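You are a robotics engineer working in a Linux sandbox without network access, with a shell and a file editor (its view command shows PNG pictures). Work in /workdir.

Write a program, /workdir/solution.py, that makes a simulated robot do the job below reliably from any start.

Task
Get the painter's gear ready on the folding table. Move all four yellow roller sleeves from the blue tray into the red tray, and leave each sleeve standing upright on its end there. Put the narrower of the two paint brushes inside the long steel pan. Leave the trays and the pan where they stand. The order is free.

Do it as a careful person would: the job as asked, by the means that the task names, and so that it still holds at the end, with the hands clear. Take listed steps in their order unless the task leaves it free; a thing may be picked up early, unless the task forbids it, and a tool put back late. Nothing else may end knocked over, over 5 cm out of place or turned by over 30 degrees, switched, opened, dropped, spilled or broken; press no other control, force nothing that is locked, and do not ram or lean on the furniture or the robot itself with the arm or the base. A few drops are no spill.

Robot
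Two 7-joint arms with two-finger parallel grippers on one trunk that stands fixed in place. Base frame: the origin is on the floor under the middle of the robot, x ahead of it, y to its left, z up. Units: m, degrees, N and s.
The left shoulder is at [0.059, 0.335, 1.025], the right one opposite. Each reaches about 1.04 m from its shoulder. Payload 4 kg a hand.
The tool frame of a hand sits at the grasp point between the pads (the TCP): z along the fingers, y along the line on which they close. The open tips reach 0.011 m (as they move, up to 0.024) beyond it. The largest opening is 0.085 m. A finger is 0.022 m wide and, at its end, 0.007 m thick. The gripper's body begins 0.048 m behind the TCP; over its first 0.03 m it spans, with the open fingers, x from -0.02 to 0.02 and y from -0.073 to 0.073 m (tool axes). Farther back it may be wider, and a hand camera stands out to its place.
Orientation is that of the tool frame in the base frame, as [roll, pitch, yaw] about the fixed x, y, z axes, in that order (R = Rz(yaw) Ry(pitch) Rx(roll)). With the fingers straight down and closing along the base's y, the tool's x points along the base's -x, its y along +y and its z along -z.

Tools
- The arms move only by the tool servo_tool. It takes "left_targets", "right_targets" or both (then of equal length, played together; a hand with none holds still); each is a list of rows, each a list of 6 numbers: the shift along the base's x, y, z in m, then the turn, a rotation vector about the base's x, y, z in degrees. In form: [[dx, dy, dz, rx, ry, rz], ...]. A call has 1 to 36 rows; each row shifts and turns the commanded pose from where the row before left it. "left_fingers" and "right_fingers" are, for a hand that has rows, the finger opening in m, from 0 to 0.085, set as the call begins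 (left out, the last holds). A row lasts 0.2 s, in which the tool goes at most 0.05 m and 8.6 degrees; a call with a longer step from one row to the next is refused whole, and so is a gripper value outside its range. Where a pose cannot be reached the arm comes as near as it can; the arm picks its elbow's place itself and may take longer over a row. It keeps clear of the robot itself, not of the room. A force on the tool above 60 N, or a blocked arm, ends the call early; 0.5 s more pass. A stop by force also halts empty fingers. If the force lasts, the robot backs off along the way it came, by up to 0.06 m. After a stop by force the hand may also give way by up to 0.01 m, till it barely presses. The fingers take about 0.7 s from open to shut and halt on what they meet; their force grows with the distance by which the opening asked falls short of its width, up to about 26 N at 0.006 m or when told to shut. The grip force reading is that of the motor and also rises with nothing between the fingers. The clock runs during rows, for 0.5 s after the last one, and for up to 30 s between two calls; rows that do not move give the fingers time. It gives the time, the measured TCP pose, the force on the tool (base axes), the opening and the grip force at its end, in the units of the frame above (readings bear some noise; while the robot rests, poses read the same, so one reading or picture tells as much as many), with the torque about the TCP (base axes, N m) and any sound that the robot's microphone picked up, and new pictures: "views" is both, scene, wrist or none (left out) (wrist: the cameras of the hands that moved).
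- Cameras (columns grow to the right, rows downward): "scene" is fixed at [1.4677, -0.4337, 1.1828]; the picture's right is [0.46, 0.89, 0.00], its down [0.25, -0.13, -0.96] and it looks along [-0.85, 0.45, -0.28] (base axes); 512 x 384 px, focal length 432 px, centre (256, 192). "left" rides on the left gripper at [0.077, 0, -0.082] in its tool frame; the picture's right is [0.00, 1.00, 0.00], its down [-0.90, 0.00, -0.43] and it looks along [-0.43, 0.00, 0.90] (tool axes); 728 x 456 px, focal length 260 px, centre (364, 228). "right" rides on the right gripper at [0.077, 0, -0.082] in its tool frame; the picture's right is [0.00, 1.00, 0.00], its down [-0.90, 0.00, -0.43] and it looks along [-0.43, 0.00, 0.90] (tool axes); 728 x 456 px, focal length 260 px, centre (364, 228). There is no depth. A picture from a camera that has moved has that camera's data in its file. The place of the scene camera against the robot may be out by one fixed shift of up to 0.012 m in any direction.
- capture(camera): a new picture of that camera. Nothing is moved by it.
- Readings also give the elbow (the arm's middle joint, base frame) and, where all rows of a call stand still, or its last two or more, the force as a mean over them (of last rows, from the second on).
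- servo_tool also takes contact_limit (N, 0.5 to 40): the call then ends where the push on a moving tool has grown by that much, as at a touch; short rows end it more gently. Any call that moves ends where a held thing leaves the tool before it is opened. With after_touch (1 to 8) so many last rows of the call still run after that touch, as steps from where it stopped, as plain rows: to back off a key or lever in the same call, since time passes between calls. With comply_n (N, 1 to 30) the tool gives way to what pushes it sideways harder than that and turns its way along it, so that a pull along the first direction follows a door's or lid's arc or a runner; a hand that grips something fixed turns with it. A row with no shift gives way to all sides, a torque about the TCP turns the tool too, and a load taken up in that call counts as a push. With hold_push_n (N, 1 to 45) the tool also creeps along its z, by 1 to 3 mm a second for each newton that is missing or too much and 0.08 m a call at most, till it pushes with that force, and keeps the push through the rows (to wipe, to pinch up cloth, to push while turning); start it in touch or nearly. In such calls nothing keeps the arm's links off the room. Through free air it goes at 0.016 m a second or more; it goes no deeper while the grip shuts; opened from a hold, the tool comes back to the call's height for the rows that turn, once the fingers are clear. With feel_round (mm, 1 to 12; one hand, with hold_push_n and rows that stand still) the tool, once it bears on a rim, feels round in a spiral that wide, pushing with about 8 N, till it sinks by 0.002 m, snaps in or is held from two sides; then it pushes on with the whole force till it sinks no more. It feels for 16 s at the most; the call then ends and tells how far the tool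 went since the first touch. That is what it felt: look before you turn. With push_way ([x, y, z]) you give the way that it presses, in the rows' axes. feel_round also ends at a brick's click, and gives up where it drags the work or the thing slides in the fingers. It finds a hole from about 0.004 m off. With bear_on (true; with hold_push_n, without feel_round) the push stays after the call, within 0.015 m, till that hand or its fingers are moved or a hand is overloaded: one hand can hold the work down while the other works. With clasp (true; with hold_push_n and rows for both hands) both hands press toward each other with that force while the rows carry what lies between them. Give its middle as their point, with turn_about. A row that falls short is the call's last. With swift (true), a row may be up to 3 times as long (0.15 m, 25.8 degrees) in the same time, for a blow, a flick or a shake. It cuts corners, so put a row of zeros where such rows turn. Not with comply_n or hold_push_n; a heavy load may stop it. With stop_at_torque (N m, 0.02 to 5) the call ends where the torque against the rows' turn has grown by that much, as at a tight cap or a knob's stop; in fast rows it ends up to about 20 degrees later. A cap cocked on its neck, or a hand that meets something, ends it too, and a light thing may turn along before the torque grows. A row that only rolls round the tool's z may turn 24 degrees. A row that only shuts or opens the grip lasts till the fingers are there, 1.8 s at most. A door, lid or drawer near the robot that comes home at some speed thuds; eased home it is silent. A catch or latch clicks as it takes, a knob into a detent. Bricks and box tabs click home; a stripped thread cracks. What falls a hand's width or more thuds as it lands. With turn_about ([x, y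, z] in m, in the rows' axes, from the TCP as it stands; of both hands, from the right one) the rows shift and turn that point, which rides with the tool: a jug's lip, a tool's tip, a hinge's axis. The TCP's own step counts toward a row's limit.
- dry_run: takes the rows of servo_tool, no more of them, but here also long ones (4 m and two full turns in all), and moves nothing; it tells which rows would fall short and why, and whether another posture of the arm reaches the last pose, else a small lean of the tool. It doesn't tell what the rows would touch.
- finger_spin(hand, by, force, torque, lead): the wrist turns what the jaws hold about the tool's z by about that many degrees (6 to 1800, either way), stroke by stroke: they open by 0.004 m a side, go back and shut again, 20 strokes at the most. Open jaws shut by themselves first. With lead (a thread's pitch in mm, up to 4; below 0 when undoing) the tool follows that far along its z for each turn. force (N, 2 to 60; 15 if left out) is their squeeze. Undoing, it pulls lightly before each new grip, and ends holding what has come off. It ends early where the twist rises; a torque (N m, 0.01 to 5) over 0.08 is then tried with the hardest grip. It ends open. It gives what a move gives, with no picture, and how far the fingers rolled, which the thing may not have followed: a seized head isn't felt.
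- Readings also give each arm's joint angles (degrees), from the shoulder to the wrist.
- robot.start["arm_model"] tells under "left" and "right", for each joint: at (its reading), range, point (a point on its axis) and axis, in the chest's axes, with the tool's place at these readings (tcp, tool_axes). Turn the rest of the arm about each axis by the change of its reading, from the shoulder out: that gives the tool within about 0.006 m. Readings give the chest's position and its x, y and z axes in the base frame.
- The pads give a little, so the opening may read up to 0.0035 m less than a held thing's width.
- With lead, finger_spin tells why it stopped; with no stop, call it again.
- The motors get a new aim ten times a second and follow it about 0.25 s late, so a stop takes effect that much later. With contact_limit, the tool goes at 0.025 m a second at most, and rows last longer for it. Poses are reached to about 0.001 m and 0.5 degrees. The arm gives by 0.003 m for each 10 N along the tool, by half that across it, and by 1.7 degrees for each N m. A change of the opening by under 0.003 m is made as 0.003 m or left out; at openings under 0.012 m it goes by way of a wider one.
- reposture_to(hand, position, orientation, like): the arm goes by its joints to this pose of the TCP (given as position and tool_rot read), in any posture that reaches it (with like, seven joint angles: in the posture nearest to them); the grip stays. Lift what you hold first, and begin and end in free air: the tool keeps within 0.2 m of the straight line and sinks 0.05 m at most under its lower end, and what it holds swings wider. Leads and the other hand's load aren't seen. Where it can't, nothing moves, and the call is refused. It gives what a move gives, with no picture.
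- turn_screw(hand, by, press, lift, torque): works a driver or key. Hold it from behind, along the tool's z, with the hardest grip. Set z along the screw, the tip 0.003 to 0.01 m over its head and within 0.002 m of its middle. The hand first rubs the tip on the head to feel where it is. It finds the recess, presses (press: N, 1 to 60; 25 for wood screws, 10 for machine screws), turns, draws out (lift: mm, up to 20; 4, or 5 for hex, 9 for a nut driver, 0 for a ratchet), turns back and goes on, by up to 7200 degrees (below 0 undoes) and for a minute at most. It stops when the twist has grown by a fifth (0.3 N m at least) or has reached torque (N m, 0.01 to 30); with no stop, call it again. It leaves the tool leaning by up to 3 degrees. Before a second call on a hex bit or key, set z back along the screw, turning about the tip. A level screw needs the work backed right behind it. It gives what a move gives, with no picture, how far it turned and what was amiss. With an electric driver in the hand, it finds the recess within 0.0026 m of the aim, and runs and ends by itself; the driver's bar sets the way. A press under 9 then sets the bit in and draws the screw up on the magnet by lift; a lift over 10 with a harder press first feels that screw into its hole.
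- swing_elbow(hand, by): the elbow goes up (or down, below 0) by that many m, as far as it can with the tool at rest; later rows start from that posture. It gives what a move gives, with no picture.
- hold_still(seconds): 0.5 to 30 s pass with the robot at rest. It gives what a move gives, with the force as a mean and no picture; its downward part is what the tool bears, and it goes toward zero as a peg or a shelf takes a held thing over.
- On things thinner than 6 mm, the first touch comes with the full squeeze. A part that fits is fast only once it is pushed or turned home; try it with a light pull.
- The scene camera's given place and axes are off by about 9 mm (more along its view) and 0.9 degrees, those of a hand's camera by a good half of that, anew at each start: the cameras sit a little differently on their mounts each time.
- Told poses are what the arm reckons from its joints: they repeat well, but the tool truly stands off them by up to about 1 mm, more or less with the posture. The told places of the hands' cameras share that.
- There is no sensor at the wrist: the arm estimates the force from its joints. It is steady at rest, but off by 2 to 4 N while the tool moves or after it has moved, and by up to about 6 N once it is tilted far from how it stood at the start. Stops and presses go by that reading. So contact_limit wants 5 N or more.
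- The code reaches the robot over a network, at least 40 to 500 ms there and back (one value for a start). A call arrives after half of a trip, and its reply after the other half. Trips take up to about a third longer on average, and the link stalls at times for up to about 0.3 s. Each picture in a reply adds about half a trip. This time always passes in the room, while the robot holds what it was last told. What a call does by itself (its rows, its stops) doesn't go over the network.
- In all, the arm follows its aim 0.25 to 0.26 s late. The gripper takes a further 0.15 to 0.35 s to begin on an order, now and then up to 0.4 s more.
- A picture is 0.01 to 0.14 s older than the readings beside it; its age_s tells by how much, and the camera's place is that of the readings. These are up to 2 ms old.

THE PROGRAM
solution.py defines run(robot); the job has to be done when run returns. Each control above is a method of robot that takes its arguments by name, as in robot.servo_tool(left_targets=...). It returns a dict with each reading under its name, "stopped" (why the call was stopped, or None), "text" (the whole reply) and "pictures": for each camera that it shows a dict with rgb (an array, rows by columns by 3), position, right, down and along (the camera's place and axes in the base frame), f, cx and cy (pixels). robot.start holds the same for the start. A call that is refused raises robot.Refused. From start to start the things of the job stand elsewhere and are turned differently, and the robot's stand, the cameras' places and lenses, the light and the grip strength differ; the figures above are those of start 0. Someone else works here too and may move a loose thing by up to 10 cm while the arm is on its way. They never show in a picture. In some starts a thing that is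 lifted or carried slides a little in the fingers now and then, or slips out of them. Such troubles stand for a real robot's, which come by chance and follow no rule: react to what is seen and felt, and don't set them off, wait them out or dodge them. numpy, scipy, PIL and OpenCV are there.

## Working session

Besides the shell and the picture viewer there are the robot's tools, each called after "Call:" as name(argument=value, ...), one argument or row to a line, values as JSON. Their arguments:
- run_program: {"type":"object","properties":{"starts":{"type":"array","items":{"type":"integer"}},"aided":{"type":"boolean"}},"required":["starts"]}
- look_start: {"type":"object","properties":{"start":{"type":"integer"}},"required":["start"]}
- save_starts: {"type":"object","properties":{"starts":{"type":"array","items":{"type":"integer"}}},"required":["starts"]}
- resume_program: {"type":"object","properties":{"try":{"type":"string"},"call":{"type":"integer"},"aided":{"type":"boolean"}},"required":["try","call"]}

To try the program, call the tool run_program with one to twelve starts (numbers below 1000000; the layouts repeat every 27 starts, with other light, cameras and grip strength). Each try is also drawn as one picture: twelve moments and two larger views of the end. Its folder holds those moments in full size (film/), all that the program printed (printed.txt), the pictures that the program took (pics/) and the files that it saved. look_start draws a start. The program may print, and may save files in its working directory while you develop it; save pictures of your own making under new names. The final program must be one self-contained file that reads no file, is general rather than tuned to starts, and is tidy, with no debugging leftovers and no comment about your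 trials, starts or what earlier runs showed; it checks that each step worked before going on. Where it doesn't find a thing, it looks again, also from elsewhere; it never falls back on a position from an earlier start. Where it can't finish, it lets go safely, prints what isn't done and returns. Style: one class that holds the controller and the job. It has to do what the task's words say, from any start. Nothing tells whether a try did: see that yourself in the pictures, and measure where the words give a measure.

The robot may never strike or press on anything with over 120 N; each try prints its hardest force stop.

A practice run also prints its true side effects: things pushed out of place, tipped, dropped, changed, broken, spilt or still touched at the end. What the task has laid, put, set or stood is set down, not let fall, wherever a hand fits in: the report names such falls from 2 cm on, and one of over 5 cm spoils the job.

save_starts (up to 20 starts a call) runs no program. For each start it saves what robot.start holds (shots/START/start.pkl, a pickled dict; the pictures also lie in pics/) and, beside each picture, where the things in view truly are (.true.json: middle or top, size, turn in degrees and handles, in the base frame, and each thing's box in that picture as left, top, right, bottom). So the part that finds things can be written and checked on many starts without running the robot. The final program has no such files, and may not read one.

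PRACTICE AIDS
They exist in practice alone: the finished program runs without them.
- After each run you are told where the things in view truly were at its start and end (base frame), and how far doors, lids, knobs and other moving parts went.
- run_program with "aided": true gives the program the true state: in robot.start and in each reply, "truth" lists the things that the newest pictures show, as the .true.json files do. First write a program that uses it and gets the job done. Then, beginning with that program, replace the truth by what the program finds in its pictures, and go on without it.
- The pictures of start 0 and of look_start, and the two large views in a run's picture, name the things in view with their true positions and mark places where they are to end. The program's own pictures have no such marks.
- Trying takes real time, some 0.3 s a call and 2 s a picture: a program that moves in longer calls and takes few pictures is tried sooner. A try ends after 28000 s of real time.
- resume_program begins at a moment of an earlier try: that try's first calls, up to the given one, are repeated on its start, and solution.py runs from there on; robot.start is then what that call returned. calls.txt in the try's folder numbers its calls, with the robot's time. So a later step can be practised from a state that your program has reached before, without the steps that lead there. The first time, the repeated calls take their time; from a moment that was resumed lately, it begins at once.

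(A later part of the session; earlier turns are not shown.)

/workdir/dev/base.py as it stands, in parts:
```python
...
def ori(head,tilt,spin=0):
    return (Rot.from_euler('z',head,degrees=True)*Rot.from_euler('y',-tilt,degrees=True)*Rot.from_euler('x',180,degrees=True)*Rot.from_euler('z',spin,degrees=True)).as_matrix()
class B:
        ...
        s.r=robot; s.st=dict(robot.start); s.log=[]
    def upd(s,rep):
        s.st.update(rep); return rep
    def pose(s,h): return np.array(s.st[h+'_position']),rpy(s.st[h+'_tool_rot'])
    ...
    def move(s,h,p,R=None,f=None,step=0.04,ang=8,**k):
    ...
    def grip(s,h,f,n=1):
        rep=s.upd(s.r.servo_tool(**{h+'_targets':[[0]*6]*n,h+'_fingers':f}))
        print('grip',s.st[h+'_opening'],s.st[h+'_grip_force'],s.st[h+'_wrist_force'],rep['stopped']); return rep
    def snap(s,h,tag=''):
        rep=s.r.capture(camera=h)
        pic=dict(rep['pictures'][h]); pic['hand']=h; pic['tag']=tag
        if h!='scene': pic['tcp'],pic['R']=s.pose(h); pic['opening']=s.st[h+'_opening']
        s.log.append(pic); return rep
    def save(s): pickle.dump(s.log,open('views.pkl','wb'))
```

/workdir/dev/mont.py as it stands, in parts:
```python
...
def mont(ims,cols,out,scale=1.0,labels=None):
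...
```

View /workdir/m.png

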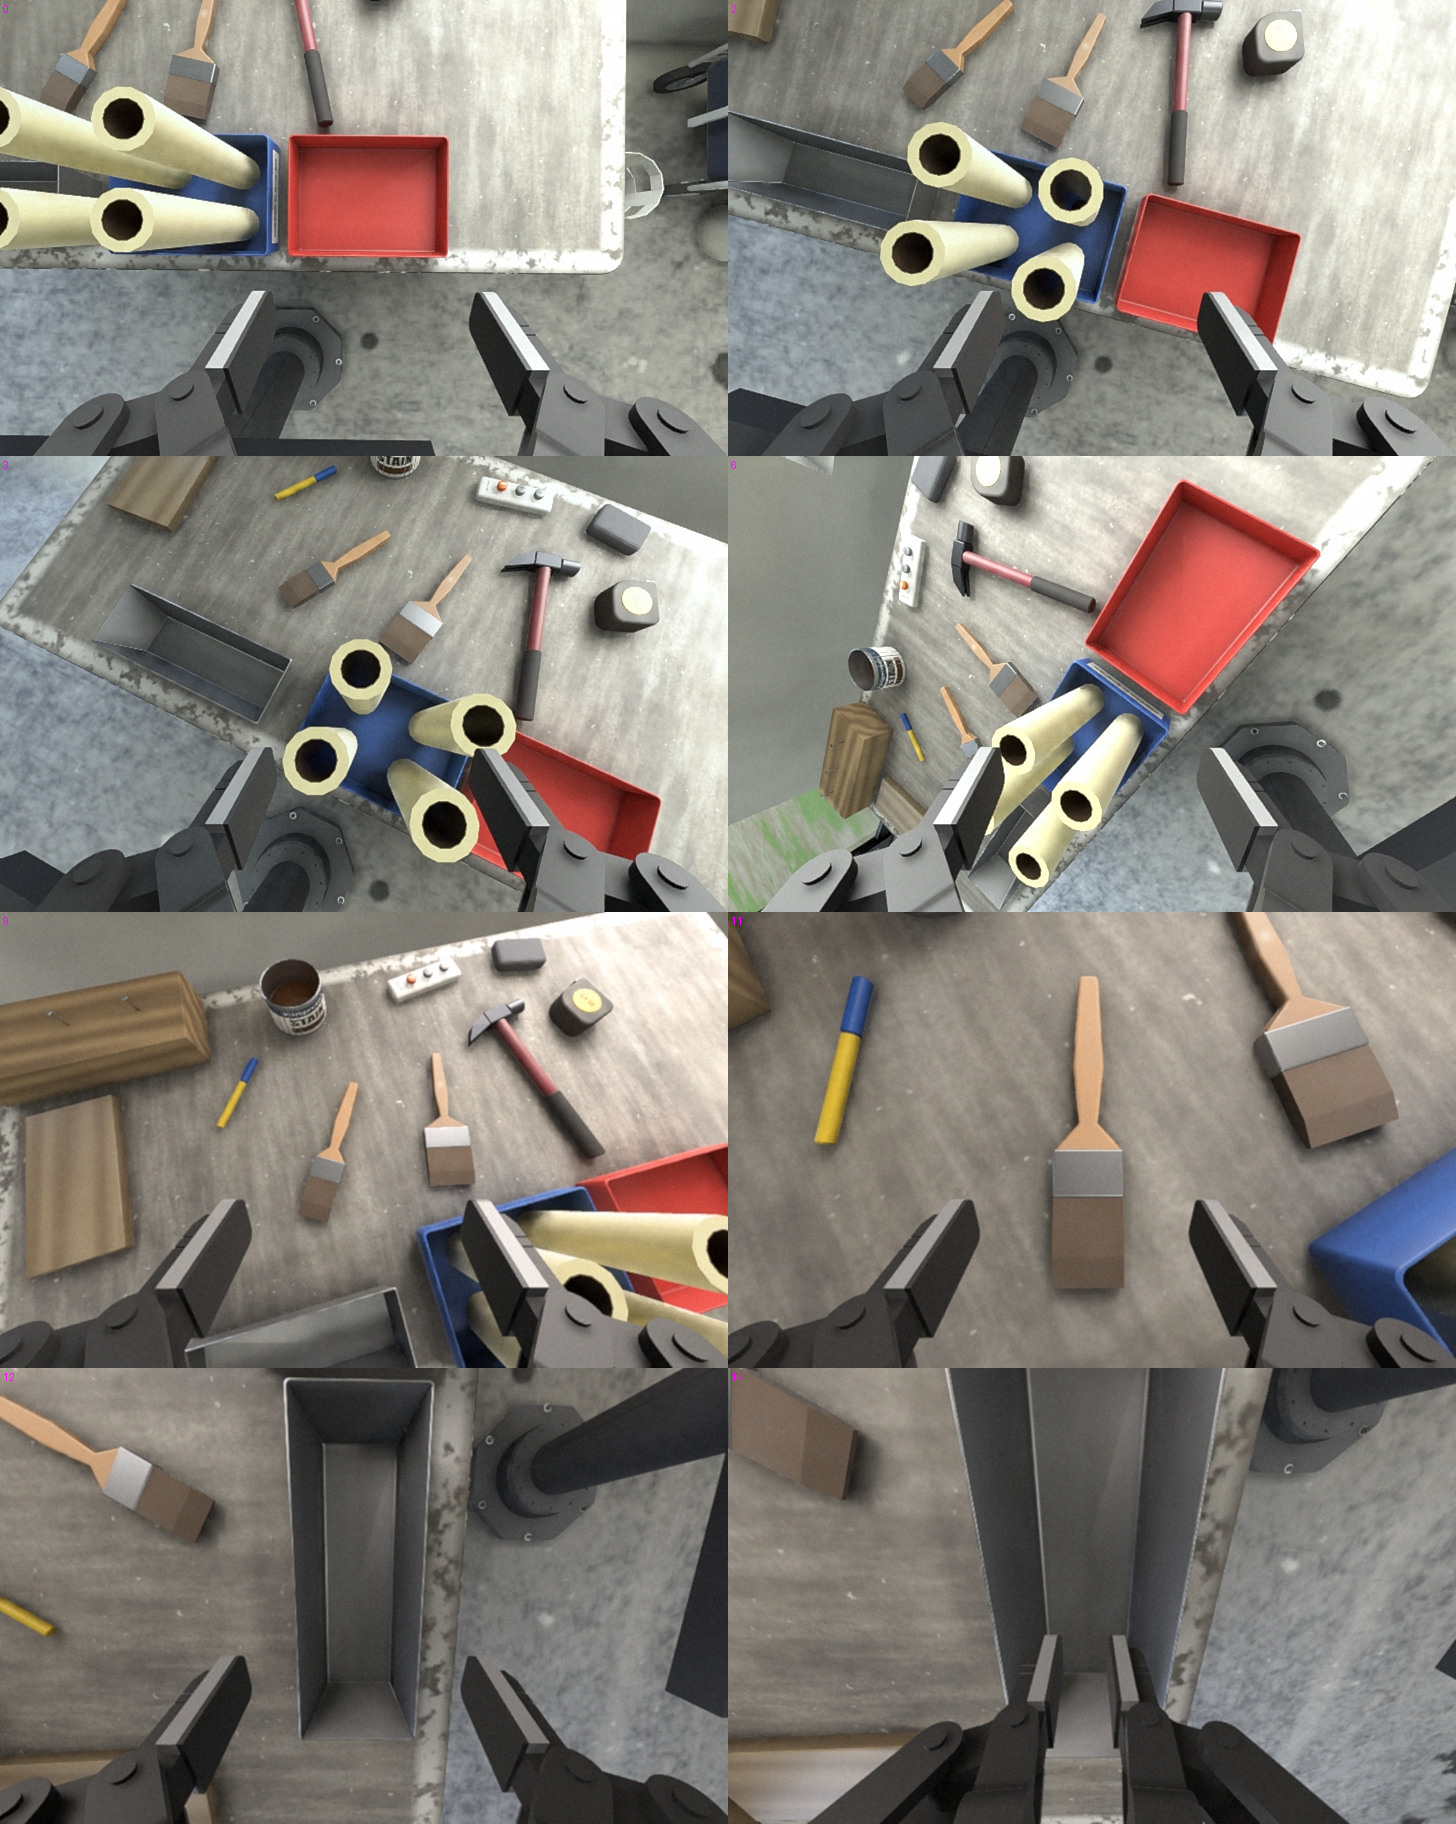

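```bash
cd /workdir; cat > dev/cal.py <<'E'
import pickle,numpy as np,cv2,time,sys
from scipy.spatial.transform import Rotation as Rot
from scipy.optimize import least_squares
print(cv2.__version__)
V=pickle.load(open(sys.argv[1],'rb'))
def axes(p): return np.array([p['right'],p['down'],p['along']]).T
for hand in ('right','left'):
    vs=[v for v in V if v['hand']==hand and v['opening']>0.08]
    for v in vs[:3]: print(np.round(v['R'].T@(v['position']-v['tcp']),4), np.round(Rot.from_matrix(v['R'].T@axes(v)).as_rotvec(degrees=True),2))
    t=time.time()
    sift=cv2.SIFT_create(1500,contrastThreshold=0.02)
    F=[]
    for v in vs:
        g=cv2.cvtColor(v['rgb'],cv2.COLOR_RGB2GRAY); m=np.full(g.shape,255,np.uint8); m[280:,:290]=0; m[280:,450:]=0
        k,d=sift.detectAndCompute(g,m); F.append((np.array([q.pt for q in k]),d))
    M=[]
    for i in range(len(vs)):
        for j in range(i):
            for a,b in cv2.BFMatcher().knnMatch(F[i][1],F[j][1],k=2):
                if a.distance<0.7*b.distance: M.append([i,j,*F[i][0][a.queryIdx],*F[j][0][a.trainIdx]])
    M=np.array(M); I=M[:,0].astype(int);J=M[:,1].astype(int)
    A=np.array([axes(v) for v in vs]);P=np.array([v['position'] for v in vs])
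    def tri(x):
        dR=Rot.from_rotvec(x[:3]).as_matrix(); AA=A@dR; PP=P+A@x[3:6]
        def ray(idx,uv):
            n=(uv-[364,228]+0.25)/(260.2*(1+x[6])); n=n*(1+x[7]*(n**2).sum(1))[:,None]
            r=np.einsum('nij,nj->ni',AA[idx],np.c_[n,np.ones(len(n))]); return r/np.linalg.norm(r,axis=1)[:,None]
        a=ray(I,M[:,2:4]);b=ray(J,M[:,4:6]);d=PP[J]-PP[I]
        n=np.cross(a,b);nn=np.linalg.norm(n,axis=1)
        s=(np.cross(d,b)*n).sum(1)/nn**2;u=(np.cross(d,a)*n).sum(1)/nn**2
        e=(d*n).sum(1)/nn/np.hypot(s,u)*260
        return e,(PP[I]+a*s[:,None]+PP[J]+b*u[:,None])/2,s,nn
    e,X,s,nn=tri(np.zeros(8)); ok=(abs(e)<6)&(s>0.1)&(s<2)&(nn>0.05)
    M=M[ok];I=I[ok];J=J[ok]; print(hand,len(M),np.median(abs(e[ok])),time.time()-t)
    for free in (6,8):
        r=least_squares(lambda x:np.r_[tri(np.r_[x,np.zeros(8-free)])[0],x[:3]/0.01*0.3,x[3:6]/0.005*0.3],np.zeros(free),loss='cauchy',f_scale=0.4,x_scale=0.005)
        x=np.r_[r.x,np.zeros(8-free)]; e,X,s,nn=tri(x)
        z=X[(abs(X[:,2]-0.74)<0.02)&(nn>0.15)&(abs(e)<1),2]
        print(np.degrees(x[:3]).round(2),(x[3:6]*1000).round(1),x[6:].round(4),'res',np.median(abs(e)).round(3),'table',np.percentile(z,[10,25,50,75]).round(4),len(z), 'sd',np.sqrt(np.diag(np.linalg.inv(r.jac.T@r.jac))).round(5)*0.3)
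E
python3 dev/cal.py runs/003_start0/views.pkl
```

```text
4.12.0
[ 0.0763  0.0002 -0.0812] [-19.88 -19.93  88.44]
[ 0.0763  0.0007 -0.0812] [-19.86 -19.86  88.53]
[ 0.0763  0.0004 -0.0807] [-19.85 -19.94  88.48]
right 1471 0.8809828788602198 0.7532875537872314
[ 0.63 -0.09 -0.39] [-4.  -3.   3.5] [0. 0.] res 0.165 table [0.7365 0.738  0.7393 0.741 ] 812 sd [0.000411 0.000303 0.000261 0.000198 0.000285 0.000273]
[ 0.6  -0.09 -0.37] [-4.  -3.3  2.2] [0.0035 0.0003] res 0.164 table [0.736  0.7376 0.7389 0.7405] 815 sd [0.000462 0.000312 0.000285 0.000204 0.000324 0.00084  0.001773 0.000498]
[ 0.0751  0.0004 -0.0815] [-19.9  -19.86  88.44]
[ 0.0751  0.0003 -0.0818] [-19.85 -19.98  88.46]
[ 0.0756  0.0007 -0.0823] [-19.85 -19.97  88.44]
left 780 0.4803619637494228 0.4645674228668213
[-0.53  0.64 -0.33] [ 1.5 -2.1 14.5] [0. 0.] res 0.194 table [0.7358 0.7378 0.7393 0.7441] 452 sd [0.000426 0.00066  0.000336 0.000306 0.000207 0.000513]
[-0.52  0.64 -0.33] [ 1.5 -2.  14.3] [-0.0005 -0.001 ] res 0.194 table [0.7356 0.7379 0.7394 0.7441] 451 sd [0.000498 0.000657 0.000339 0.000306 0.000246 0.000654 0.001092 0.00099 ]
```

```bash
cd /workdir; cat > dev/meas.py <<'E'
import pickle,numpy as np,cv2,sys
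from scipy.spatial.transform import Rotation as Rot
sys.path.insert(0,'dev'); from mont import mont
V=pickle.load(open('runs/003_start0/views.pkl','rb'))
C={'right':([0.63,-0.09,-0.39],[-4,-3,3.5]),'left':([-0.53,0.64,-0.33],[1.5,-2.1,14.5])}
def cam(v):
    A=np.array([v['right'],v['down'],v['along']]).T; r,t=C[v['hand']]
    return A@Rot.from_rotvec(r,degrees=True).as_matrix(), v['position']+A@np.array(t)/1000
def ortho(v,c,yaw,z,L,W,res=0.0004):
    A,P=cam(v); a=np.radians(yaw); u=np.array([np.cos(a),np.sin(a),0]);w=np.array([np.sin(a),-np.cos(a),0])
    gx,gy=np.meshgrid(np.arange(-L/2,L/2,res),np.arange(-W/2,W/2,res))
    X=np.array([c[0],c[1],z])+gx[...,None]*u+gy[...,None]*w
    q=(X-P)@A; uv=(q[...,:2]/q[...,2:]*260.2+[363.5,227.5]).astype(np.float32)
    im=cv2.remap(v['rgb'],uv[...,0],uv[...,1],cv2.INTER_CUBIC)
    for k in range(-20,21):
        x=int((L/2+k*0.01)/res); cv2.line(im,(x,0),(x,14 if k%5==0 else 6),(0,255,0),1)
        y=int((W/2+k*0.01)/res); cv2.line(im,(0,y),(14 if k%5==0 else 6,y),(0,255,0),1)
    return im
mont([ortho(V[11],(0.898,0.165),150,0.754,0.32,0.14),ortho(V[10],(0.904,-0.032),168,0.754,0.32,0.14),ortho(V[12],(0.63,0.28),90,0.82,0.32,0.14),ortho(V[12],(0.63,0.28),90,0.742,0.32,0.14),ortho(V[2],(0.64,-0.05),90,0.974,0.32,0.16),ortho(V[0],(0.64,-0.33),90,0.80,0.32,0.22)],2,'m.png')
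E
python3 dev/meas.py
```

```text
(no output)
```

View /workdir/m.png

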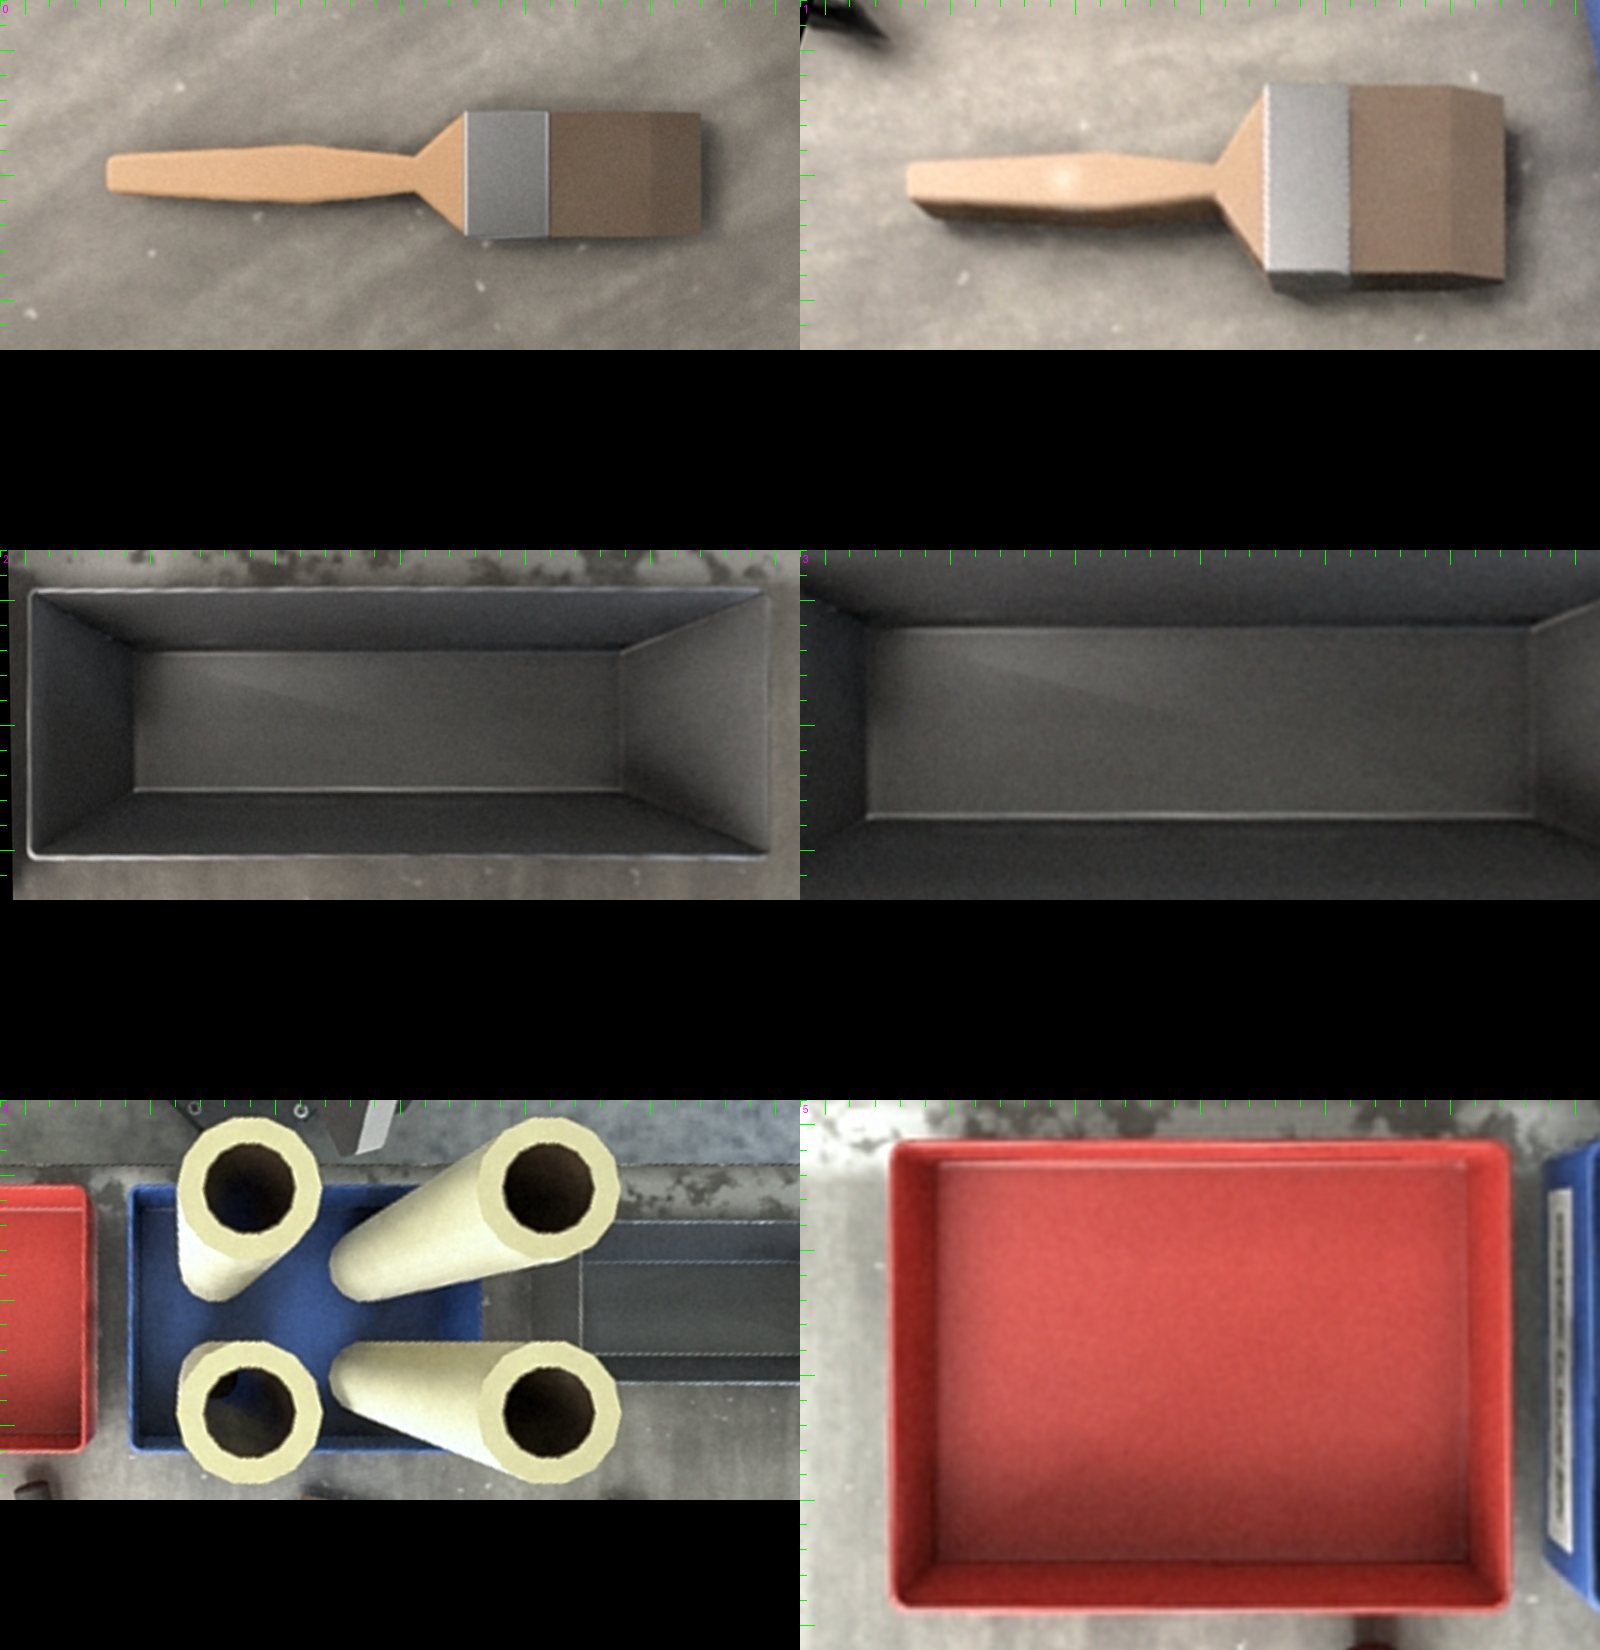

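```bash
cd /workdir; cat > dev/e2.py <<'E'
SH={'left':np.array([0.059,0.335,1.025]),'right':np.array([0.059,-0.335,1.025])}
def run(robot):
    b=B(robot); T={}
    def look(h,tag):
        rep=b.snap(h,tag); tr=rep.get('truth') or []
        if isinstance(tr,dict): tr=sum([v if isinstance(v,list) else v['things'] for v in tr.values()],[])
        b.log[-1]['truth']=tr
        print('  LOOK',len(b.log)-1,tag,[(t['name'][:6],t['centre'],t['yaw'],t['tilt']) for t in tr if 'centre' in t and t['name'] in('roller sleeve','sash brush','mud pan','brass tee bin','copper elbow bin')])
        for n in {t['name'] for t in tr}:
            l=[t for t in tr if t['name']==n and 'centre' in t]
            if l: T[n]=l
        return tr
    print(str(robot.start['truth'])[:300])
    for h,sg in (('left',1),('right',-1)):
        p=np.array([0.45,sg*0.33,1.12])
        b.move(h,p,ori(180+sg*90,0)); b.move(h,p,ori(0,20))
    h='right'
    b.move(h,(0.58,-0.15,1.12),ori(0,30)); look(h,'survey')
    red=np.array(T['brass tee bin'][0]['centre'])
    sl=sorted([np.array(t['centre']) for t in T['roller sleeve']],key=lambda c:(round(c[1],2),c[0]))
    slots=[red+[a,c,0] for c in(-0.06,0.06) for a in(-0.045,0.045)]
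    for c,s in zip(sl,slots):
        R=ori(0,30)
        b.move(h,(c[0],c[1],1.02),R,f=0.085); tr=look(h,'above')
        c=min([np.array(t['centre']) for t in T['roller sleeve']],key=lambda q:np.linalg.norm(q-c))
        b.move(h,(c[0],c[1],1.02),R)
        b.move(h,(c[0],c[1],0.949),R,step=0.02); look(h,'at')
        b.grip(h,0.0); look(h,'gripped')
        b.move(h,(c[0],c[1],1.035),R,step=0.025); look(h,'lifted')
        b.move(h,(s[0],s[1],1.035),R,step=0.03); look(h,'carried')
        b.move(h,(s[0],s[1],0.97),R,step=0.025); look(h,'low')
        b.move(h,(s[0],s[1],0.943),R,step=0.003,contact_limit=6); look(h,'down')
        b.grip(h,0.068); b.grip(h,0.085)
        b.move(h,(s[0],s[1],1.03),R,step=0.025); look(h,'released')
    b.move(h,(0.45,-0.35,1.12),ori(0,25))
    h='left'
    b.move(h,(0.72,0.25,1.05),ori(-10,35)); look(h,'survey')
    pan=np.array(T['mud pan'][0]['centre'])
    for k in range(2):
        br=T['sash brush'][0]; c=np.array(br['centre']); a=np.radians(br['yaw']); u=np.array([np.cos(a),np.sin(a),0])
        g=c-0.02*u
        for tilt in range(0,70,2):
            R=ori(br['yaw']-180,tilt)
            if np.linalg.norm(g+[0,0,0.05]-0.33*R[:,2]-SH[h])<0.705: break
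        g[2]=0.7425+0.011*np.sin(np.radians(tilt)); p=g-0.0245*R[:,2]
        print('tilt',tilt)
        b.move(h,p-0.08*R[:,2],R,f=0.05); look(h,'above')
    b.move(h,p,R,step=0.015); look(h,'at')
    b.grip(h,0); look(h,'gripped')
    b.move(h,p-0.06*R[:,2]+[0,0,0.07],R,step=0.025); look(h,'lifted')
    R2=ori(-90,tilt); g2=np.array([pan[0],pan[1]-0.02,0.86]); p2=g2-0.0245*R2[:,2]
    b.move(h,p2,R2,step=0.03,ang=5); look(h,'carried')
    b.move(h,p2-[0,0,0.04],R2,step=0.02); look(h,'low')
    b.move(h,p2-[0,0,0.12],R2,step=0.004,contact_limit=6); look(h,'down')
    p3=b.pose(h)[0]
    b.move(h,p3+[0,0,0.004],R2)
    b.grip(h,b.st[h+'_opening']+0.008); look(h,'released')
    b.move(h,p2+[0,0,0.05],R2); look(h,'end')
    b.save()
E
cat dev/base.py dev/e2.py > solution.py
```

```text
(no output)
```

Call:
run_program(
  starts=[0,2,12],
  aided=true,
)

```text
start 0: the program ran to its end; ended at 116 s after 106 calls; force stops 0; side effects: none; picture: runs/004_start0/film.png
truly, at the start (base frame, m): roller sleeve middle [0.595, -0.11, 0.859], turned 0.0 degrees; brass tee bin top [0.64, -0.33, 0.744], turned 0.0 degrees; roller sleeve middle [0.595, 0.01, 0.859], turned 0.0 degrees; roller sleeve middle [0.685, -0.11, 0.859], turned 0.0 degrees; roller sleeve middle [0.685, 0.01, 0.859], turned 0.0 degrees; sash brush middle [0.898, 0.165, 0.748], turned 150.0 degrees; mud pan middle [0.63, 0.28, 0.78], turned 90.0 degrees; brass tee bin middle [0.64, -0.33, 0.77], turned 0.0 degrees; copper elbow bin middle [0.64, -0.05, 0.77], turned 0.0 degrees
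truly, at the end (base frame, m): roller sleeve middle [0.595, -0.391, 0.859], turned 0.0 degrees; brass tee bin top [0.64, -0.33, 0.744], turned 0.0 degrees; roller sleeve middle [0.596, -0.271, 0.859], turned 0.0 degrees; roller sleeve middle [0.685, -0.391, 0.859], turned 0.0 degrees; roller sleeve middle [0.687, -0.271, 0.859], turned 0.0 degrees; sash brush middle [0.626, 0.279, 0.752], turned 89.0 degrees; mud pan middle [0.63, 0.28, 0.78], turned 90.0 degrees; copper elbow bin middle [0.64, -0.05, 0.77], turned 0.0 degrees; brass tee bin middle [0.64, -0.33, 0.77], turned 0.0 degrees; wide paint brush middle [0.904, -0.032, 0.748], turned 168.0 degrees
], 0.0, 0), ('sash b', [0.63, 0.28, 0.859], 90.0, 0), ('mud pa', [0.63, 0.28, 0.78], 90.0, 0), ('copper', [0.64, -0.05, 0.77], 0.0, 0), ('brass ', [0.64, -0.33, 0.77], 0.0, 0)]
left at [0.6296 0.2736 0.8409] err mm [-0.4 -0.1  0.6] deg 0.0 [-37.1, 65.7, -57.8, 73.8, 19.1, 60.2, 82.9] F [-0.2, 0.0, 2.5] T [0.24, 0.0, 0.02] o 0.022 25.5 t 108.1
  LOOK 40 low [('roller', [0.595, -0.391, 0.859], 0.0, 0), ('roller', [0.596, -0.271, 0.859], 0.0, 0), ('roller', [0.685, -0.391, 0.859], 0.0, 0), ('roller', [0.687, -0.271, 0.859], 0.0, 0), ('sash b', [0.63, 0.28, 0.819], 90.0, 0), ('mud pa', [0.63, 0.28, 0.78], 90.0, 0), ('copper', [0.64, -0.05, 0.77], 0.0, 0), ('brass ', [0.64, -0.33, 0.77], 0.0, 0)]
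stopped stopped in row 16 (left hand): the force on the tool changed by as much as was asked; the commanded pose now lies on the row's line, as far along as the tool got
left at [0.6306 0.2739 0.7907] err mm [ 0.6  0.2 30.4] deg 0.14 [-36.5, 69.8, -55.5, 74.9, 20.8, 55.6, 84.5] F [-1.5, 1.5, 4.2] T [0.02, -0.27, 0.04] o 0.022 25.6 t 111.9
  LOOK 41 down [('roller', [0.595, -0.391, 0.859], 0.0, 0), ('roller', [0.596, -0.271, 0.859], 0.0, 0), ('roller', [0.685, -0.391, 0.859], 0.0, 0), ('roller', [0.687, -0.271, 0.859], 0.0, 0), ('sash b', [0.631, 0.28, 0.77], 90.0, 0), ('mud pa', [0.63, 0.28, 0.78], 90.0, 0), ('copper', [0.64, -0.05, 0.77], 0.0, 0), ('brass ', [0.64, -0.33, 0.77], 0.0, 0)]
left at [0.6295 0.2734 0.7944] err mm [-1.1 -0.5 -0.3] deg 0.28 [-36.7, 69.6, -55.8, 74.7, 20.5, 56.2, 84.5] F [-0.1, 0.8, 2.1] T [0.07, -0.11, -0.05] o 0.022 26.0 t 112.8
grip 0.0297 0.0 [1.8, 1.4, 4.6] None
  LOOK 42 released [('roller', [0.595, -0.391, 0.859], 0.0, 0), ('roller', [0.596, -0.271, 0.859], 0.0, 0), ('roller', [0.685, -0.391, 0.859], 0.0, 0), ('roller', [0.687, -0.271, 0.859], 0.0, 0), ('sash b', [0.627, 0.279, 0.752], 89.0, 0), ('mud pa', [0.63, 0.28, 0.78], 90.0, 0), ('copper', [0.64, -0.05, 0.77], 0.0, 0), ('brass ', [0.64, -0.33, 0.77], 0.0, 0)]
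left at [0.6307 0.274  0.9293] err mm [ 0.7  0.3 -1. ] deg 0.27 [-37.0, 58.8, -60.1, 69.0, 14.8, 69.2, 81.4] F [0.5, -0.8, 2.8] T [0.32, 0.06, -0.25] o 0.0301 0.0 t 116.2
  LOOK 43 end [('roller', [0.595, -0.391, 0.859], 0.0, 0), ('roller', [0.596, -0.271, 0.859], 0.0, 0), ('roller', [0.685, -0.391, 0.859], 0.0, 0), ('roller', [0.687, -0.271, 0.859], 0.0, 0), ('sash b', [0.626, 0.279, 0.752], 89.0, 0), ('mud pa', [0.63, 0.28, 0.78], 90.0, 0), ('copper', [0.64, -0.05, 0.77], 0.0, 0), ('brass ', [0.64, -0.33, 0.77], 0.0, 0)]

start 2: the program ran to its end; ended at 160 s after 106 calls; force stops 0; side effects: none; picture: runs/004_start2/film.png
truly, at the start (base frame, m): roller sleeve middle [0.595, -0.01, 0.859], turned 0.0 degrees; brass tee bin top [0.64, -0.23, 0.744], turned 0.0 degrees; roller sleeve middle [0.595, 0.11, 0.859], turned 0.0 degrees; roller sleeve middle [0.685, -0.01, 0.859], turned 0.0 degrees; roller sleeve middle [0.685, 0.11, 0.859], turned 0.0 degrees; sash brush middle [0.898, 0.265, 0.748], turned 150.0 degrees; mud pan middle [0.63, 0.38, 0.78], turned 90.0 degrees; brass tee bin middle [0.64, -0.23, 0.77], turned 0.0 degrees; copper elbow bin middle [0.64, 0.05, 0.77], turned 0.0 degrees
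truly, at the end (base frame, m): roller sleeve middle [0.595, -0.291, 0.859], turned 0.0 degrees; roller sleeve middle [0.597, -0.171, 0.859], turned 0.0 degrees; roller sleeve middle [0.687, -0.29, 0.859], turned 1.0 degrees; roller sleeve middle [0.688, -0.171, 0.859], turned 0.0 degrees; sash brush middle [0.63, 0.379, 0.752], turned 90.0 degrees; mud pan middle [0.63, 0.38, 0.78], turned 90.0 degrees; copper elbow bin middle [0.64, 0.05, 0.77], turned 0.0 degrees; wide paint brush middle [0.904, 0.068, 0.748], turned 168.0 degrees; brass tee bin middle [0.64, -0.23, 0.77], turned 0.0 degrees
truly, parts that move: left nail slides from 0 (shut) to 26 (open) mm: 0 at the start, 0 to 0 on the way, 0 at the end; heat pump remote power button slides from 0 (shut) to 3 (open) mm: -0 at the start, -0 to -0 on the way, -0 at the end
171, 0.859], 0.0, 0), ('sash b', [0.631, 0.379, 0.861], 90.0, 0), ('mud pa', [0.63, 0.38, 0.78], 90.0, 0), ('copper', [0.64, 0.05, 0.77], 0.0, 0), ('brass ', [0.64, -0.23, 0.77], 0.0, 0)]
left at [0.6311 0.3694 0.8426] err mm [ 1.1  0.2 -0.1] deg 0.19 [-32.2, 55.6, -35.7, 70.5, 7.8, 63.5, 95.3] F [-1.2, 1.9, 0.2] T [-0.3, -0.18, 0.23] o 0.0221 44.6 t 147.8
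  LOOK 40 low [('roller', [0.595, -0.291, 0.859], 0.0, 0), ('roller', [0.597, -0.171, 0.859], 0.0, 0), ('roller', [0.687, -0.29, 0.859], 1.0, 0), ('roller', [0.688, -0.171, 0.859], 0.0, 0), ('sash b', [0.631, 0.379, 0.82], 90.0, 0), ('mud pa', [0.63, 0.38, 0.78], 90.0, 0), ('copper', [0.64, 0.05, 0.77], 0.0, 0), ('brass ', [0.64, -0.23, 0.77], 0.0, 0)]
stopped stopped in row 17 (left hand): the force on the tool changed by as much as was asked; the commanded pose now lies on the row's line, as far along as the tool got
left at [0.63   0.3698 0.7837] err mm [ 0.   0.6 21. ] deg 0.49 [-31.9, 60.3, -34.4, 72.8, 9.5, 57.0, 96.8] F [0.2, 1.8, 1.9] T [-0.18, -0.01, 0.09] o 0.0221 44.8 t 152.7
  LOOK 41 down [('roller', [0.595, -0.291, 0.859], 0.0, 0), ('roller', [0.597, -0.171, 0.859], 0.0, 0), ('roller', [0.687, -0.29, 0.859], 1.0, 0), ('roller', [0.688, -0.171, 0.859], 0.0, 0), ('sash b', [0.63, 0.38, 0.761], 90.0, 0), ('mud pa', [0.63, 0.38, 0.78], 90.0, 0), ('copper', [0.64, 0.05, 0.77], 0.0, 0), ('brass ', [0.64, -0.23, 0.77], 0.0, 0)]
left at [0.6302 0.3695 0.7879] err mm [ 0.2 -0.3  0.2] deg 0.3 [-31.6, 59.9, -34.2, 72.4, 9.3, 57.8, 96.0] F [1.4, 1.8, -0.8] T [-0.35, -0.01, 0.0] o 0.0221 45.0 t 154.3
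grip 0.0297 0.0 [0.7, 1.5, 1.3] None
  LOOK 42 released [('roller', [0.595, -0.291, 0.859], 0.0, 0), ('roller', [0.597, -0.171, 0.859], 0.0, 0), ('roller', [0.687, -0.29, 0.859], 1.0, 0), ('roller', [0.688, -0.171, 0.859], 0.0, 0), ('sash b', [0.63, 0.379, 0.752], 90.0, 0), ('mud pa', [0.63, 0.38, 0.78], 90.0, 0), ('copper', [0.64, 0.05, 0.77], 0.0, 0), ('brass ', [0.64, -0.23, 0.77], 0.0, 0)]
left at [0.6285 0.369  0.9313] err mm [-1.5 -0.2 -1.4] deg 0.19 [-32.2, 49.5, -37.3, 64.9, 5.6, 74.3, 93.7] F [1.2, 0.2, -0.9] T [-0.12, 0.06, 0.05] o 0.03 0.1 t 159.2
  LOOK 43 end [('roller', [0.595, -0.291, 0.859], 0.0, 0), ('roller', [0.597, -0.171, 0.859], 0.0, 0), ('roller', [0.687, -0.29, 0.859], 1.0, 0), ('roller', [0.688, -0.171, 0.859], 0.0, 0), ('sash b', [0.63, 0.379, 0.752], 90.0, 0), ('mud pa', [0.63, 0.38, 0.78], 90.0, 0), ('copper', [0.64, 0.05, 0.77], 0.0, 0), ('brass ', [0.64, -0.23, 0.77], 0.0, 0)]

start 12: the program ran to its end; ended at 118 s after 106 calls; force stops 0; side effects: none; picture: runs/004_start12/film.png
truly, at the start (base frame, m): roller sleeve middle [0.645, -0.16, 0.859], turned 0.0 degrees; brass tee bin top [0.69, -0.38, 0.744], turned 0.0 degrees; roller sleeve middle [0.645, -0.04, 0.859], turned 0.0 degrees; roller sleeve middle [0.735, -0.16, 0.859], turned 0.0 degrees; roller sleeve middle [0.735, -0.04, 0.859], turned 0.0 degrees; sash brush middle [0.948, 0.115, 0.748], turned 150.0 degrees; mud pan middle [0.68, 0.23, 0.78], turned 90.0 degrees
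truly, at the end (base frame, m): roller sleeve middle [0.645, -0.441, 0.859], turned 0.0 degrees; brass tee bin top [0.69, -0.38, 0.744], turned 0.0 degrees; roller sleeve middle [0.645, -0.319, 0.859], turned 0.0 degrees; roller sleeve middle [0.737, -0.44, 0.859], turned 0.0 degrees; roller sleeve middle [0.735, -0.32, 0.859], turned 0.0 degrees; sash brush middle [0.688, 0.23, 0.752], turned 96.0 degrees; mud pan middle [0.68, 0.23, 0.78], turned 90.0 degrees; copper elbow bin middle [0.69, -0.1, 0.77], turned 0.0 degrees; wide paint brush middle [0.954, -0.082, 0.748], turned 168.0 degrees; brass tee bin middle [0.69, -0.38, 0.77], turned 0.0 degrees
truly, parts that move: heat pump remote power button slides from 0 (shut) to 3 (open) mm: -0 at the start, -0 to -0 on the way, -0 at the end; heat pump remote warmer button slides from 0 (shut) to 3 (open) mm: -0 at the start, -0 to -0 on the way, -0 at the end
859], 0.0, 0), ('sash b', [0.68, 0.231, 0.858], 90.0, 1), ('mud pa', [0.68, 0.23, 0.78], 90.0, 0), ('copper', [0.69, -0.1, 0.77], 0.0, 0), ('brass ', [0.69, -0.38, 0.77], 0.0, 0)]
left at [0.6806 0.2285 0.8363] err mm [ 0.6  0.3 -0.1] deg 0.42 [-35.7, 83.8, -77.6, 59.9, 30.4, 68.1, 80.4] F [2.4, 0.1, -2.6] T [-0.08, 0.24, -0.25] o 0.0221 21.7 t 111.1
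  LOOK 40 low [('roller', [0.645, -0.441, 0.859], 0.0, 0), ('roller', [0.645, -0.319, 0.859], 0.0, 0), ('roller', [0.737, -0.44, 0.859], 0.0, 0), ('roller', [0.735, -0.32, 0.859], 0.0, 0), ('sash b', [0.681, 0.231, 0.817], 90.0, 0), ('mud pa', [0.68, 0.23, 0.78], 90.0, 0), ('copper', [0.69, -0.1, 0.77], 0.0, 0), ('brass ', [0.69, -0.38, 0.77], 0.0, 0)]
stopped stopped in row 11 (left hand): the force on the tool changed by as much as was asked; the commanded pose now lies on the row's line, as far along as the tool got
left at [0.6802 0.2285 0.8004] err mm [ 0.2  0.3 44. ] deg 0.36 [-35.7, 87.0, -76.9, 60.1, 32.1, 66.2, 81.9] F [0.4, 0.9, -1.2] T [-0.15, -0.08, -0.01] o 0.0221 21.8 t 114.0
  LOOK 41 down [('roller', [0.645, -0.441, 0.859], 0.0, 0), ('roller', [0.645, -0.319, 0.859], 0.0, 0), ('roller', [0.737, -0.44, 0.859], 0.0, 0), ('roller', [0.735, -0.32, 0.859], 0.0, 0), ('sash b', [0.68, 0.23, 0.781], 90.0, 0), ('mud pa', [0.68, 0.23, 0.78], 90.0, 0), ('copper', [0.69, -0.1, 0.77], 0.0, 0), ('brass ', [0.69, -0.38, 0.77], 0.0, 0)]
left at [0.6798 0.2282 0.8044] err mm [-0.4 -0.3  0. ] deg 0.57 [-35.8, 86.1, -76.6, 60.9, 32.2, 65.6, 80.7] F [1.6, -0.5, -3.2] T [-0.15, 0.06, -0.25] o 0.0221 21.5 t 114.8
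grip 0.0304 0.1 [1.5, -0.2, -2.3] None
  LOOK 42 released [('roller', [0.645, -0.441, 0.859], 0.0, 0), ('roller', [0.645, -0.319, 0.859], 0.0, 0), ('roller', [0.737, -0.44, 0.859], 0.0, 0), ('roller', [0.735, -0.32, 0.859], 0.0, 0), ('sash b', [0.688, 0.23, 0.752], 96.0, 0), ('mud pa', [0.68, 0.23, 0.78], 90.0, 0), ('copper', [0.69, -0.1, 0.77], 0.0, 0), ('brass ', [0.69, -0.38, 0.77], 0.0, 0)]
left at [0.6801 0.2286 0.9266] err mm [0.1 0.4 0.2] deg 0.2 [-35.0, 75.8, -79.4, 57.3, 26.3, 74.0, 76.5] F [0.2, -1.0, -1.2] T [0.08, 0.03, -0.12] o 0.0304 0.1 t 117.6
  LOOK 43 end [('roller', [0.645, -0.441, 0.859], 0.0, 0), ('roller', [0.645, -0.319, 0.859], 0.0, 0), ('roller', [0.737, -0.44, 0.859], 0.0, 0), ('roller', [0.735, -0.32, 0.859], 0.0, 0), ('sash b', [0.688, 0.23, 0.752], 96.0, 0), ('mud pa', [0.68, 0.23, 0.78], 90.0, 0), ('copper', [0.69, -0.1, 0.77], 0.0, 0), ('brass ', [0.69, -0.38, 0.77], 0.0, 0)]
```

```bash
cd /workdir; cat > dev/quiet.py <<'E'
import builtins
_lf=open('log.txt','w')
def print(*a,**k):
    builtins.print(*a,file=_lf,flush=True)
E
sed -i "s/    def upd(s,rep):/    def upd(s,rep):\n        if 'sound' in rep['text'] or 'heard' in rep['text'] or 'thud' in rep['text']: print('SOUND',{k:v for k,v in rep.items() if k not in s.st})/" dev/base.py
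cat dev/quiet.py dev/base.py dev/e2.py > solution.py
```

```text
(no output)
```

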